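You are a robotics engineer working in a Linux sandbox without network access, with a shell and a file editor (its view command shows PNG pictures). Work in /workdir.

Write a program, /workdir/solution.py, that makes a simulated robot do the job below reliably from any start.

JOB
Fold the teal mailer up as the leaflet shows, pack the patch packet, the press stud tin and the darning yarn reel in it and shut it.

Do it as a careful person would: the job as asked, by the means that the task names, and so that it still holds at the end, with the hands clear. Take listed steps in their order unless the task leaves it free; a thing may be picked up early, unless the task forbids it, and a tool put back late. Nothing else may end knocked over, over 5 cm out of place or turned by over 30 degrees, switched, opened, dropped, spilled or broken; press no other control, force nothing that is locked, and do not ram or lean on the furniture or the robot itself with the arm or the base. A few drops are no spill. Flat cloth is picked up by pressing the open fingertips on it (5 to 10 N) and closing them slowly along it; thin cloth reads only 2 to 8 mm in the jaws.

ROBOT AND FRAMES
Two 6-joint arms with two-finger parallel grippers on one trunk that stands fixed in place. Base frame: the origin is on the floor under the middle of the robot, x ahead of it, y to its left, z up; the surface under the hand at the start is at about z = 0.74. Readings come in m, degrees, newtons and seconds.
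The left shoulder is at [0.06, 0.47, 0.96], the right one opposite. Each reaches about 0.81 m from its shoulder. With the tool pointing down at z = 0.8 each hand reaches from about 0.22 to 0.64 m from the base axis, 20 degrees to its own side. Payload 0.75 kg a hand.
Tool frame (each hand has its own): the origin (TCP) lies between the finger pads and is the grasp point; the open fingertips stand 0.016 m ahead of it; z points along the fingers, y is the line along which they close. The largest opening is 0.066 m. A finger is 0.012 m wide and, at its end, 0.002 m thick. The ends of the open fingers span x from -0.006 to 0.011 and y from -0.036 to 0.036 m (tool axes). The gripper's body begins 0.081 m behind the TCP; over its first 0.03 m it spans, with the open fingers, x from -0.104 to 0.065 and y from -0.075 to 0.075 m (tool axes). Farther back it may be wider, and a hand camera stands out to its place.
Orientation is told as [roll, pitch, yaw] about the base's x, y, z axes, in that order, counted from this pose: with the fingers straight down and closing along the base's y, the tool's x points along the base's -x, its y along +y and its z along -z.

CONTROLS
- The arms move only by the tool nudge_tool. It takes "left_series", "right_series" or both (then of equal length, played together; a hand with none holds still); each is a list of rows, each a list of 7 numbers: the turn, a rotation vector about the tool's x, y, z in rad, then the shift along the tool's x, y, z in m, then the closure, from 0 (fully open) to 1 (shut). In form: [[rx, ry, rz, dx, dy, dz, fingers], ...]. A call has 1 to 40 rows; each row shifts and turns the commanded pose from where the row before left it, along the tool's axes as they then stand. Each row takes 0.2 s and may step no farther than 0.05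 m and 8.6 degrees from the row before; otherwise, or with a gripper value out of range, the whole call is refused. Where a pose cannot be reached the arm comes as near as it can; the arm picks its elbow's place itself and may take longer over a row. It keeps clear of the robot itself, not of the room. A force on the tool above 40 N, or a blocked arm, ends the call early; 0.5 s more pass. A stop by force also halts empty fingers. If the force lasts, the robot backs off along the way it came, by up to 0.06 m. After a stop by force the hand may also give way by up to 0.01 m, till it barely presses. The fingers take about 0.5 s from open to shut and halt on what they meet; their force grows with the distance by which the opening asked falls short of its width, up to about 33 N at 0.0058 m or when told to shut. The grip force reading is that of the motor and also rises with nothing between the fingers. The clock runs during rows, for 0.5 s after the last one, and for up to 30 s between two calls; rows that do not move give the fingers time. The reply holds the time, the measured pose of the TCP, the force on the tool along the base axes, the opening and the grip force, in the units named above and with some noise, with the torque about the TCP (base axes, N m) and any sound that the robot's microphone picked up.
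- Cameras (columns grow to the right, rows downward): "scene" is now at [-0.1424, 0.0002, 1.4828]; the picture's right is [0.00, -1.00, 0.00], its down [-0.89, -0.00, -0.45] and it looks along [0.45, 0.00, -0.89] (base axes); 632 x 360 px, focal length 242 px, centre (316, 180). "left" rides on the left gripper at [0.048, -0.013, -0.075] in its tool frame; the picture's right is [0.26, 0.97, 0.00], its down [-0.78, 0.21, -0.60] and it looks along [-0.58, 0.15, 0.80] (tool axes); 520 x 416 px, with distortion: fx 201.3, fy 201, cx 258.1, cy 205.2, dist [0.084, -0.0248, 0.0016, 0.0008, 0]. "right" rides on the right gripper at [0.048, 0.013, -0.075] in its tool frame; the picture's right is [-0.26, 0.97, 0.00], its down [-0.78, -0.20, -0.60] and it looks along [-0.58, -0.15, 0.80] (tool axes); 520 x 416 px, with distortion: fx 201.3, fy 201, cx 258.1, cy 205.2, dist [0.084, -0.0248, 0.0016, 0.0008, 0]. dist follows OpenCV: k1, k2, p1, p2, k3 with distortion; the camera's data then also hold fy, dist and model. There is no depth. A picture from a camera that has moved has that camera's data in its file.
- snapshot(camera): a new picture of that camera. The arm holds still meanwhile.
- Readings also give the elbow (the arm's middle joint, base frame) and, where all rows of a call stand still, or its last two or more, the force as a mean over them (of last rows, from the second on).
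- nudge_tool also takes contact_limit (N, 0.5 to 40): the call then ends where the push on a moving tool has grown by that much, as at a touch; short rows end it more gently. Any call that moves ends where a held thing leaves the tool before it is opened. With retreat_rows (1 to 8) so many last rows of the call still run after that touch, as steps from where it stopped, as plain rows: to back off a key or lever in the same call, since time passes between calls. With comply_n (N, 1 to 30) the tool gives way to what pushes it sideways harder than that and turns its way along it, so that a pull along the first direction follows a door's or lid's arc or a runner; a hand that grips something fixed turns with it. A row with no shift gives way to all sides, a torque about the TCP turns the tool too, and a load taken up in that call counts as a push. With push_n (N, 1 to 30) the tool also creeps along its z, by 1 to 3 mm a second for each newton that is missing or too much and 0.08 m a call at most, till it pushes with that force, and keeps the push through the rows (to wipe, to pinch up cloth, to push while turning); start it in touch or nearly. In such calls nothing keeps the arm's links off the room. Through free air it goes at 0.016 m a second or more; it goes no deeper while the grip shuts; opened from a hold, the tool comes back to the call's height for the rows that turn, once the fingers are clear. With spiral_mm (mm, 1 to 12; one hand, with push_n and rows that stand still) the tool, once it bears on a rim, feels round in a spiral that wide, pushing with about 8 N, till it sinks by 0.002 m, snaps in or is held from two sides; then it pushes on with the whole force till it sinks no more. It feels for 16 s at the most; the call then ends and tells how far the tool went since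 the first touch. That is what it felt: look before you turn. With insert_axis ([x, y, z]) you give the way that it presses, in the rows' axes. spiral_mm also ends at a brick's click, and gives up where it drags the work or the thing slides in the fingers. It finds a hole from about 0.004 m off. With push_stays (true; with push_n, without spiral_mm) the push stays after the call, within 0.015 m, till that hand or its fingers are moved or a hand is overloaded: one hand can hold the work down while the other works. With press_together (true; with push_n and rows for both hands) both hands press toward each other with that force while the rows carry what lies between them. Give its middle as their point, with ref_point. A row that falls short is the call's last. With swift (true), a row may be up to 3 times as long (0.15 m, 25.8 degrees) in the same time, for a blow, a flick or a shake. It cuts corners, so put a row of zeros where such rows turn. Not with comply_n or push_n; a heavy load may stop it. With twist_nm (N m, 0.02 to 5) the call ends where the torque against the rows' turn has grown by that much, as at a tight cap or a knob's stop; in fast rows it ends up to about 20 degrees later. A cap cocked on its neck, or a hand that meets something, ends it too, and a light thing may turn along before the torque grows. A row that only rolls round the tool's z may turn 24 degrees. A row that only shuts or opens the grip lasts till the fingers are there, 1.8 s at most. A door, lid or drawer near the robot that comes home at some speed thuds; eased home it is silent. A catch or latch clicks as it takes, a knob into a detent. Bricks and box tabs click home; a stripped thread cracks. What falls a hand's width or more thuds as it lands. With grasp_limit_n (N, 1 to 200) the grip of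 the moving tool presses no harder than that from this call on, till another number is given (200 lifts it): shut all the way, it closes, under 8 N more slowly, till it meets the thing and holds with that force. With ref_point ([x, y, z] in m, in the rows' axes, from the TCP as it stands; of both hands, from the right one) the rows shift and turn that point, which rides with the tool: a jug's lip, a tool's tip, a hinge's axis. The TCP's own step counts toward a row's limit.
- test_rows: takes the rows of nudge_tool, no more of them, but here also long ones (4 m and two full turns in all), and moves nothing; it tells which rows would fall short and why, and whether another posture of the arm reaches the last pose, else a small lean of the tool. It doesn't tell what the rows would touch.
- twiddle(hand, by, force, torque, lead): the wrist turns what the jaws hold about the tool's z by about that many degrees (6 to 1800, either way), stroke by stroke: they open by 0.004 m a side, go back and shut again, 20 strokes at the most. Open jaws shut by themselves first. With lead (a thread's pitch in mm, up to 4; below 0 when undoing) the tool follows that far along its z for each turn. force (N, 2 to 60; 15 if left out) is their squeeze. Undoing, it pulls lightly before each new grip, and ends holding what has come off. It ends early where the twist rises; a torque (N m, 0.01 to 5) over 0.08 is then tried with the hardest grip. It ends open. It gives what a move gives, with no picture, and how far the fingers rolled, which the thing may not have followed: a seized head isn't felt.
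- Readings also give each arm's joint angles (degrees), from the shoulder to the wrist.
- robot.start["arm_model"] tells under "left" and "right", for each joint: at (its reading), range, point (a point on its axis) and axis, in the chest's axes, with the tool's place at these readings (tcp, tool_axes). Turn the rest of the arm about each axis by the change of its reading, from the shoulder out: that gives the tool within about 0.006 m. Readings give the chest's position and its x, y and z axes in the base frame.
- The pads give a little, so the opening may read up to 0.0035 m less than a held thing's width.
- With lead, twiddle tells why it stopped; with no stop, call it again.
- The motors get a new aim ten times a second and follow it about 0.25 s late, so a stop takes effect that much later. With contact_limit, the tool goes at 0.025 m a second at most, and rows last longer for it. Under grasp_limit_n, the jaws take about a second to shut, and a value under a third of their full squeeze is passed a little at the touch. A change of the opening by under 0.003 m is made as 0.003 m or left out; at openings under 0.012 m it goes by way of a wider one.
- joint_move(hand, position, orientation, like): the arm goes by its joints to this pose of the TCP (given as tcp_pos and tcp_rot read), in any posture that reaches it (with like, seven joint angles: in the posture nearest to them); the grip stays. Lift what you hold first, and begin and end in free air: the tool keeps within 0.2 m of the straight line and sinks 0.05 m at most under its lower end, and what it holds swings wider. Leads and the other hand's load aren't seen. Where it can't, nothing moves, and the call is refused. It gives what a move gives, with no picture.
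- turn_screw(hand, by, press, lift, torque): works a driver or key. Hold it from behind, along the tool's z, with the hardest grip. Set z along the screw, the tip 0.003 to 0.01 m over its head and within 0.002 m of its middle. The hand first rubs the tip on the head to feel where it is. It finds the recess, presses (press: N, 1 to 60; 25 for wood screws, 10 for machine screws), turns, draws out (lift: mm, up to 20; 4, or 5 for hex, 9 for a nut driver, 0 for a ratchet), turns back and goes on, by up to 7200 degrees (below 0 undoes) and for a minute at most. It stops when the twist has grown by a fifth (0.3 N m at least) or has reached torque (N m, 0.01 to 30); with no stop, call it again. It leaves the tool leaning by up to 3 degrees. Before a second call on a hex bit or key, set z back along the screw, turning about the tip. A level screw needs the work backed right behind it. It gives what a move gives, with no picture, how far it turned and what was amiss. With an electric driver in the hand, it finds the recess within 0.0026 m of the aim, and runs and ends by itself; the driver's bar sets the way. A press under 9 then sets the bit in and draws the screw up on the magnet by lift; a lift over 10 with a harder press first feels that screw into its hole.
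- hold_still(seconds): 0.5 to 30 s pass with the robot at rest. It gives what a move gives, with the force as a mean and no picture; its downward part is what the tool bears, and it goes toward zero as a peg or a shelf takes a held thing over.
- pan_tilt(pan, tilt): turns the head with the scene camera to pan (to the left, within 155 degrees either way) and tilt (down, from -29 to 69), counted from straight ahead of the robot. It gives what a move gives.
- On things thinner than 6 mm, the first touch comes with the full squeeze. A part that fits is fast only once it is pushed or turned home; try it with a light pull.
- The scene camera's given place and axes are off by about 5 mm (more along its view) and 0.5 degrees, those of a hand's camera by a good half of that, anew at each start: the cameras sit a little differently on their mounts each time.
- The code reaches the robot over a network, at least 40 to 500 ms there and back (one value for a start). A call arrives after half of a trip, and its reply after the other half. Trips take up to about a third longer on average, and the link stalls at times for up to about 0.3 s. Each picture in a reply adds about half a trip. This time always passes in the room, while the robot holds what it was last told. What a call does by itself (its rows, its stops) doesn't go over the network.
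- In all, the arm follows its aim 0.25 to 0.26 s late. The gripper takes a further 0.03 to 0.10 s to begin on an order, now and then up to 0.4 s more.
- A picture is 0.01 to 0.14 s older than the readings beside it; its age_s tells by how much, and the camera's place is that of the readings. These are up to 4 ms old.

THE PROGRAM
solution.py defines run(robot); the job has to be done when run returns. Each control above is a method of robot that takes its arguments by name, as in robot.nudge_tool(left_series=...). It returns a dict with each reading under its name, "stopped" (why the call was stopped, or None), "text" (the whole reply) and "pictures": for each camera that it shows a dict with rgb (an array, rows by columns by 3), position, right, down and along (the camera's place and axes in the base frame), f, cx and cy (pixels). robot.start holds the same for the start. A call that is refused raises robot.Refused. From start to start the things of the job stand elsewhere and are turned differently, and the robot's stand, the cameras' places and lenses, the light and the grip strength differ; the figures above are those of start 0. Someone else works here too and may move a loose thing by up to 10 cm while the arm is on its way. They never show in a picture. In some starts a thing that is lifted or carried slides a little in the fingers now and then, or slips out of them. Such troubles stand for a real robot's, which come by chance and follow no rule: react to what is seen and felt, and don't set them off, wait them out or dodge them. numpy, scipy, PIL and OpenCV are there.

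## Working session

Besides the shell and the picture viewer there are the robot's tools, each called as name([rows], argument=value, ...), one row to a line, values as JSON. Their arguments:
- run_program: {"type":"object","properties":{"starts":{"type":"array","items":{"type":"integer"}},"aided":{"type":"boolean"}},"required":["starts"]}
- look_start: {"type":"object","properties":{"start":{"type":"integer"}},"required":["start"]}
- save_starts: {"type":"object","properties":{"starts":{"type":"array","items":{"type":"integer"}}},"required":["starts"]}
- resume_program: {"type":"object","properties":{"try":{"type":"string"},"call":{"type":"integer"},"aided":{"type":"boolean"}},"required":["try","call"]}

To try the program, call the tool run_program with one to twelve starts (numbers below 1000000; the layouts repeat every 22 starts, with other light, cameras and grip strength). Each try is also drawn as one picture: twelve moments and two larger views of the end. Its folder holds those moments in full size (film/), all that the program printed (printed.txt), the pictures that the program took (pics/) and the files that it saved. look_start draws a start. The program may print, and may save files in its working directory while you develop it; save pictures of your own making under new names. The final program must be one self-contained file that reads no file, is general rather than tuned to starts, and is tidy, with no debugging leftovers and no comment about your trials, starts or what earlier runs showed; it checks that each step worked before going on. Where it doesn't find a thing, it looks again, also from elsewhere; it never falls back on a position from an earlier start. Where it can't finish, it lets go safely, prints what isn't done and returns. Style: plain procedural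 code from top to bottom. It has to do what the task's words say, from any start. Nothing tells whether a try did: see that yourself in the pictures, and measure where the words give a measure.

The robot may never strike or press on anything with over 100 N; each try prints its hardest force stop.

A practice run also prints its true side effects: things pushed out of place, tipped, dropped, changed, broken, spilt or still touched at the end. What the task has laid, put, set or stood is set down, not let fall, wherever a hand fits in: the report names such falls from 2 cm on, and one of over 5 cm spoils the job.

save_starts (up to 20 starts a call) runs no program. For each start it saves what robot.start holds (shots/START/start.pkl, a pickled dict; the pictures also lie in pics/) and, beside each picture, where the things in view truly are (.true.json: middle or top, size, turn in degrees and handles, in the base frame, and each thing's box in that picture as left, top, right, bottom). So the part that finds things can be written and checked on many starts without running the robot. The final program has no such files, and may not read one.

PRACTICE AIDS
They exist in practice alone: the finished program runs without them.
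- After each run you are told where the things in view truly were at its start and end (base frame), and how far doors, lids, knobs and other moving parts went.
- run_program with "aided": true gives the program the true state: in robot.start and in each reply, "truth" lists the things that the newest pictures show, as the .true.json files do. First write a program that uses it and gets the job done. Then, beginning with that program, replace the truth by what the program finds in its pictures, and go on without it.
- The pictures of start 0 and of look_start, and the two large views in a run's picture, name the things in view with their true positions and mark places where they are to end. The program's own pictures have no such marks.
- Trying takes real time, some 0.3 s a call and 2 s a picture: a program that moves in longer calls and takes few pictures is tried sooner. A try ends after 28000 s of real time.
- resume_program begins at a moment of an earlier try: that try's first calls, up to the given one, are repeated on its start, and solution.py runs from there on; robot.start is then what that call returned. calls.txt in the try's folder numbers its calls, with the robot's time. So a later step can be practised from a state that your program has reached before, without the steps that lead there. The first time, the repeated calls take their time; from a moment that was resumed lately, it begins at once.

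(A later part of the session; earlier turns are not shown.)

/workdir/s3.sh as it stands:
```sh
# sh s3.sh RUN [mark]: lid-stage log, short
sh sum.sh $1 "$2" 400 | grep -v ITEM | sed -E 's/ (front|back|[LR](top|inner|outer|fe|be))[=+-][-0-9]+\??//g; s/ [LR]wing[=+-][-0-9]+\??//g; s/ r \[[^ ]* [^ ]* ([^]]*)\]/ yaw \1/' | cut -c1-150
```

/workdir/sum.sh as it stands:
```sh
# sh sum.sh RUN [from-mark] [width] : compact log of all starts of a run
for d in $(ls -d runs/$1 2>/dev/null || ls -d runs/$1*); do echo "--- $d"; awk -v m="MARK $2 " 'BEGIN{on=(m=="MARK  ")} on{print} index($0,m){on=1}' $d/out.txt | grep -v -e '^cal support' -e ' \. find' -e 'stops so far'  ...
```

resume_program(try="051_start33", call=283, aided=true)

```text
start 33: the program ran to its end; ended at 664 s after 65 calls; force stops 0; side effects: none; picture: runs/061_start33/film.png
truly, at the start (base frame, m): teal mailer middle [0.352, -0.044, 0.741], turned -81.0 degrees; patch packet middle [0.424, 0.344, 0.749], turned 31.0 degrees; teal mailer inside top [0.356, -0.043, 0.743], turned -81.0 degrees; press stud tin middle [0.365, -0.337, 0.75], turned -115.0 degrees; darning yarn reel middle [0.434, -0.323, 0.755], turned -104.0 degrees; teal mailer left outer wall middle [0.333, 0.077, 0.741], turned to -0.0 degrees (shut 90.0, open 0.0); teal mailer left wall top middle [0.328, 0.109, 0.741], turned to 0.0 degrees (shut 90.0, open 0.0); teal mailer left back ear middle [0.415, 0.081, 0.741], turned to 0.0 degrees (shut 90.0, open 0.0); teal mailer left inner wall middle [0.324, 0.141, 0.741], turned to 0.0 degrees (shut 90.0, open 0.0); teal mailer left front ear middle [0.254, 0.056, 0.741], turned to -0.0 degrees (shut 90.0, open 0.0); teal mailer back wall middle [0.434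, -0.031, 0.741], turned to -0.0 degrees (shut 90.0, open 0.0); teal mailer front wall middle [0.27, -0.056, 0.741], turned to 0.0 degrees (shut 90.0, open 0.0); teal mailer left lid wing middle [0.499, 0.083, 0.741], turned to 0.0 degrees (shut 90.0, open 0.0); teal mailer lid middle [0.514, -0.019, 0.741], turned to -0.0 degrees (shut 90.0, open 0.0); teal mailer right front ear middle [0.288, -0.168, 0.741], turned to -0.0 degrees (shut 90.0, open 0.0); teal mailer right outer wall middle [0.37, -0.165, 0.741], turned to -0.0 degrees (shut 90.0, open 0.0)
truly, at the end (base frame, m): teal mailer middle [0.366, -0.002, 0.741], turned -95.0 degrees; teal mailer right wall top middle [0.358, -0.092, 0.799], turned to 91.1 degrees (shut 90.0, open 0.0); teal mailer left wall top middle [0.374, 0.088, 0.799], turned to 94.5 degrees (shut 90.0, open 0.0); teal mailer right outer wall middle [0.357, -0.095, 0.771], turned to 89.5 degrees (shut 90.0, open 0.0); teal mailer left outer wall middle [0.374, 0.091, 0.771], turned to 89.5 degrees (shut 90.0, open 0.0); teal mailer right inner wall middle [0.358, -0.088, 0.771], turned to 88.2 degrees (shut 90.0, open 0.0); teal mailer right lid wing middle [0.359, -0.081, 0.776], turned to 96.2 degrees (shut 90.0, open 0.0); teal mailer left inner wall middle [0.373, 0.084, 0.77], turned to 84.8 degrees (shut 90.0, open 0.0); teal mailer left lid wing middle [0.374, 0.078, 0.776], turned to 95.1 degrees (shut 90.0, open 0.0); teal mailer lid middle [0.366, -0.002, 0.797], turned to 91.5 degrees (shut 90.0, open 0.0); teal mailer back wall middle [0.419, -0.007, 0.771], turned to 91.1 degrees (shut 90.0, open 0.0); teal mailer tuck flap middle [0.315, 0.003, 0.769], turned to 88.1 degrees (shut 90.0, open 0.0); teal mailer front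 wall middle [0.311, 0.003, 0.77], turned to 89.3 degrees (shut 90.0, open 0.0); mailer leaflet middle [0.748, 0.124, 0.873], turned -75.0 degrees
truly, parts that move: teal mailer left outer wall turns from 90 (shut) to 0 (open) degrees: -0 at the start, -0 to 89.5 on the way, 89.5 at the end; teal mailer left wall top turns from 90 (shut) to 0 (open) degrees: 0 at the start, 0 to 94.5 on the way, 94.5 at the end; teal mailer left back ear turns from 90 (shut) to 0 (open) degrees: 0 at the start, 0 to 89.5 on the way, 89.5 at the end; teal mailer left inner wall turns from 90 (shut) to 0 (open) degrees: 0 at the start, 0 to 84.8 on the way, 84.8 at the end; teal mailer left front ear turns from 90 (shut) to 0 (open) degrees: -0 at the start, -0 to 89.5 on the way, 89.5 at the end; teal mailer back wall turns from 90 (shut) to 0 (open) degrees: -0 at the start, -0 to 91.3 on the way, 91.1 at the end; teal mailer front wall turns from 90 (shut) to 0 (open) degrees: 0 at the start, 0 to 90.1 on the way, 89.3 at the end; teal mailer left lid wing turns from 90 (shut) to 0 (open) degrees: 0 at the start, 0 to 95.2 on the way, 95.1 at the end
```

```bash
cd /workdir; sh s3.sh 060 | grep -v -e 'tuck err' -e pinch; sh s3.sh 061 | grep -v -e 'tuck err' -e pinch
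```

```text
--- runs/060_start38
resumed 051_start38 wings 0.3
#0 look_at_lid t640 p [7.7 373.9 0 ] yaw 1.1 ERR [-0.2 1.3 0.6] [-0.2 0 -0.1] n 455
 lid 0 0
#1 centre_tray t640 p [7.7 373.9 0 ] yaw 1.1 ERR [0 3.4 0 ] [-0.2 -0.1 0 ] n 181
#4 (crease_tuck) t675 p [6.6 374 0.2] yaw 0.5 lid=4 tuck=97 | L dp [1 -1 1] dr [0 0 0] err [0 -1 0] F [-7 -5 9]
 FAULT crease (0, 0, 0)
Trouble: injected alarm
#5 (attempt) t675 p [6.6 374 0.1] yaw 0.5 lid=4 tuck=97 | L dp [1 -1 1] dr [0 0 0] err [0 -1 0] F [-7 -5 9]
== MARK trouble t 675.2
#6 look_at_lid t706 p [6.1 366 0.1] yaw -2.7 tuck=56 ERR [-0.8 1.2 0.4] [-0.3 0.5 0 ] n 472
 lid 0 55
#7 centre_tray t706 p [6.1 366 0.1] yaw -2.7 tuck=56 ERR [-0.1 3.4 -0.1] [-0.3 0.1 -0.1] n 198
#8 (tuck_in) t728 p [7.3 368.2 0.2] yaw -2.2 lid=42 tuck=104 
#9 (tuck_in) t732 p [6.5 370 0.2] yaw -2.2 lid=52 tuck=109 
#10 (tuck_in) t736 p [6 370.6 0.2] yaw -2.6 lid=60 tuck=110 
#11 (tuck_in) t738 p [4.8 372.2 0.2] yaw -3.8 lid=68 tuck=111 
 FAULT tuck65 (0, 0, 0)
Trouble: injected alarm
#12 (attempt) t738 p [4.8 372.2 0.2] yaw -3.8 lid=68 tuck=110 
== MARK trouble t 738.5
#13 look_at_lid t765 p [5.2 363 0.2] yaw -7.7 lid=38 tuck=65 ERR [0.3 0.8 0.4] [-0.3 -0.3 0.3] n 435
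 lid 36 62
#14 centre_tray t765 p [5.2 363 0.2] yaw -7.7 lid=38 tuck=65 ERR [0.1 3.1 -0.2] [-0.2 -0.1 0.1] lid-4 n 195
 slide (0, 372, 0) [-0.3 3.6 -0.9] [-0.2 1.9 0 ]
#15 centre_tray t787 p [1.2 375.3 0.1] yaw -1.7 lid=38 tuck=65 ERR [-0.1 3.8 0 ] [0 -0.3 -0.3] n 185
#16 (tuck_in) t801 p [2.6 374.6 0.2] yaw -2.3 lid=45 tuck=100 
#17 (tuck_in) t804 p [2.9 376.3 0.3] yaw -3.6 lid=56 tuck=105 
#18 (tuck_in) t808 p [2.2 377.6 0.2] yaw -5  lid=62 tuck=104 
#19 (tuck_in) t810 p [1.9 378.8 0.1] yaw -5.8 lid=70 tuck=104 
#20 (tuck_in) t813 p [2 379.9 0.1] yaw -6.3 lid=76 tuck=103 
#21 (tuck_in) t816 p [1.9 379.4 0.2] yaw -6.6 lid=75 tuck=101 
#22 (shut_lid) t824 p [1.9 379.3 0.1] yaw -6.6 lid=92 tuck=88 
#23 look_at_lid t833 p [1.8 378.5 0.1] yaw -6.8 lid=92 tuck=88 ERR [0.5 3.2 0 ] [-0.5 0 0.1] n 565
 lid 90 88
== MARK shut t 833.8
The mailer is folded, packed and shut.
--- runs/061_start33
resumed 051_start33 wings 0.3
#0 look_at_lid t529 p [0.4 370.9 0 ] yaw -1.1 lid=2? ERR [0.2 0.7 0.7] [0 0.1 0 ] n 482
 lid 0 0
#1 centre_tray t529 p [0.4 370.9 0 ] yaw -1.1 lid=2? ERR [0 2.4 0 ] [-0.1 0 0 ] n 173
#4 (crease_tuck) t561 p [0.3 372.1 0.3] yaw -0.5 lid=4 tuck=97 | L dp [1 1 0] dr [0 0 1] err [0 -3 0] F [-7 -4 8]
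#5 look_at_lid t574 p [0 371.6 -0.1] yaw -0.3 lid=3 tuck=55 ERR [0.1 2 0.6] [0.2 0.1 -0.1] n 463
 lid 0 55
== MARK tuck t 574.3
#6 centre_tray t574 p [0 371.6 -0.1] yaw -0.3 lid=3? tuck=55 ERR [-0.3 2.3 0 ] [0.2 0.2 0.1] n 202
#7 (tuck_in) t594 p [1.7 374.3 0.1] yaw -0.6 lid=40 tuck=106 
#8 (tuck_in) t597 p [1.8 375.7 0 ] yaw -0.8 lid=56 tuck=107 
#9 (tuck_in) t600 p [2.4 376.6 0.1] yaw -0.7 lid=60 tuck=108 
#10 (tuck_in) t602 p [2.1 377.2 0.1] yaw -1.2 lid=70 tuck=104 
#11 (tuck_in) t604 p [1.6 377.7 0.3] yaw -1.4 lid=74 tuck=104 
 FAULT tuck70 (0, 0, 0)
Trouble: injected alarm
#12 (attempt) t604 p [1.6 377.7 0.1] yaw -1.4 lid=74 tuck=104 
== MARK trouble t 604.2
#13 look_at_lid t629 p [2.8 367.9 0.2] yaw -4.7 lid=74 tuck=101 ERR [1.1 0.5 -0.4] [-1.1 0.5 -0.1] n 591
 lid 73 100
#14 centre_tray t629 p [2.8 367.9 0.2] yaw -4.7 lid=74 tuck=101 ERR [0.2 2.4 -0.3] [-0.3 -0.1 -0.1] n 198
#15 (shut_lid) t654 p [2.8 367.9 0.1] yaw -4.7 lid=92 tuck=88 
#16 look_at_lid t662 p [2.8 367.5 0 ] yaw -4.9 lid=92 tuck=88 ERR [0.1 2.1 0.5] [-0.2 0.1 0.1] n 503
 lid 90 88
== MARK shut t 662.9
The mailer is folded, packed and shut.
```

```bash
cd /workdir && cat mkfinal.py && wc -l d2/*.py && ls
```

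```text
# python3 mkfinal.py -> solution.py (final build, no dev hooks); a copy goes to final.py
import re
t = "".join(open("/workdir/d2/%s.py" % n).read() for n in "a_base b_move e_see f_find g_look h_steps z_run".split())
def sub(a, b):
    global t
    assert a in t, a
    t = t.replace(a, b)
sub("from scipy.optimize import least_squares\n", "")
sub("thing if dev_dry() else ", "")
sub("if dev_dry() or ", "if ")
sub("dev_attempt", "attempt")
sub(".Refused as e:", ".Refused:")
sub("FROM = []\n", "")
sub('S["box"], sigma, support = fit_box(', 'S["box"] = fit_box(')
sub("return changed(guess, x[:count]), np.sqrt(np.diag(sure))[:count], support", "return changed(guess, x[:count])")
sub("step, sure, support = robust_step(", "step, sure = robust_step(")
sub("return x, cov, (abs(r - J @ x) < 2).sum()", "return x, cov")
t = re.sub(r"(?m)^ *(dev_\w+\(.*|mark\(.*|if dev_(dry|skip)\(.*)\n", "", t)
assert not re.search(r"dev_|mark\(|MARKS|truth", t), re.findall(r".*(?:dev_|mark\(|MARKS|truth).*", t)
open("/workdir/solution.py", "w").write(t); open("/workdir/final.py", "w").write(t)
print(t.count("\n"), "lines; longest", max(map(len, t.split("\n"))))
   205 d2/a_base.py
   199 d2/b_move.py
   134 d2/c_dev.py
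   282 d2/d_steps.py
    98 d2/dry.py
   235 d2/e_see.py
   135 d2/f_find.py
    57 d2/fake.py
   122 d2/g_look.py
   628 d2/h_steps.py
     6 d2/mkf.py
     9 d2/q.py
    11 d2/r1.py
     4 d2/r10.py
    35 d2/r11.py
    29 d2/r2.py
    16 d2/r3.py
     6 d2/r4.py
    21 d2/r5.py
    22 d2/r6.py
    14 d2/r7.py
     5 d2/r8.py
    19 d2/r9.py
     9 d2/t1.py
    13 d2/t10.py
     8 d2/t11.py
     9 d2/t12.py
     5 d2/t2.py
    12 d2/t3.py
    15 d2/t4.py
    20 d2/t5.py
    21 d2/t6.py
     7 d2/t7.py
    13 d2/t8.py
    14 d2/t9.py
    43 d2/vt.py
    31 d2/x1.py
    73 d2/z_run.py
  2585 total
__pycache__
call.sh
d2
d2_045
d2_046
d2_048
d2_050
dev
ed.py
final.py
final_050.py
hp.py
key.sh
lv.py
mk.sh
mkfinal.py
o.sh
oo.sh
pics
probe.py
pv.py
runs
s2.sh
s3.sh
sh.py
shots
solution.py
start0
sum.sh
tr.py
v
```

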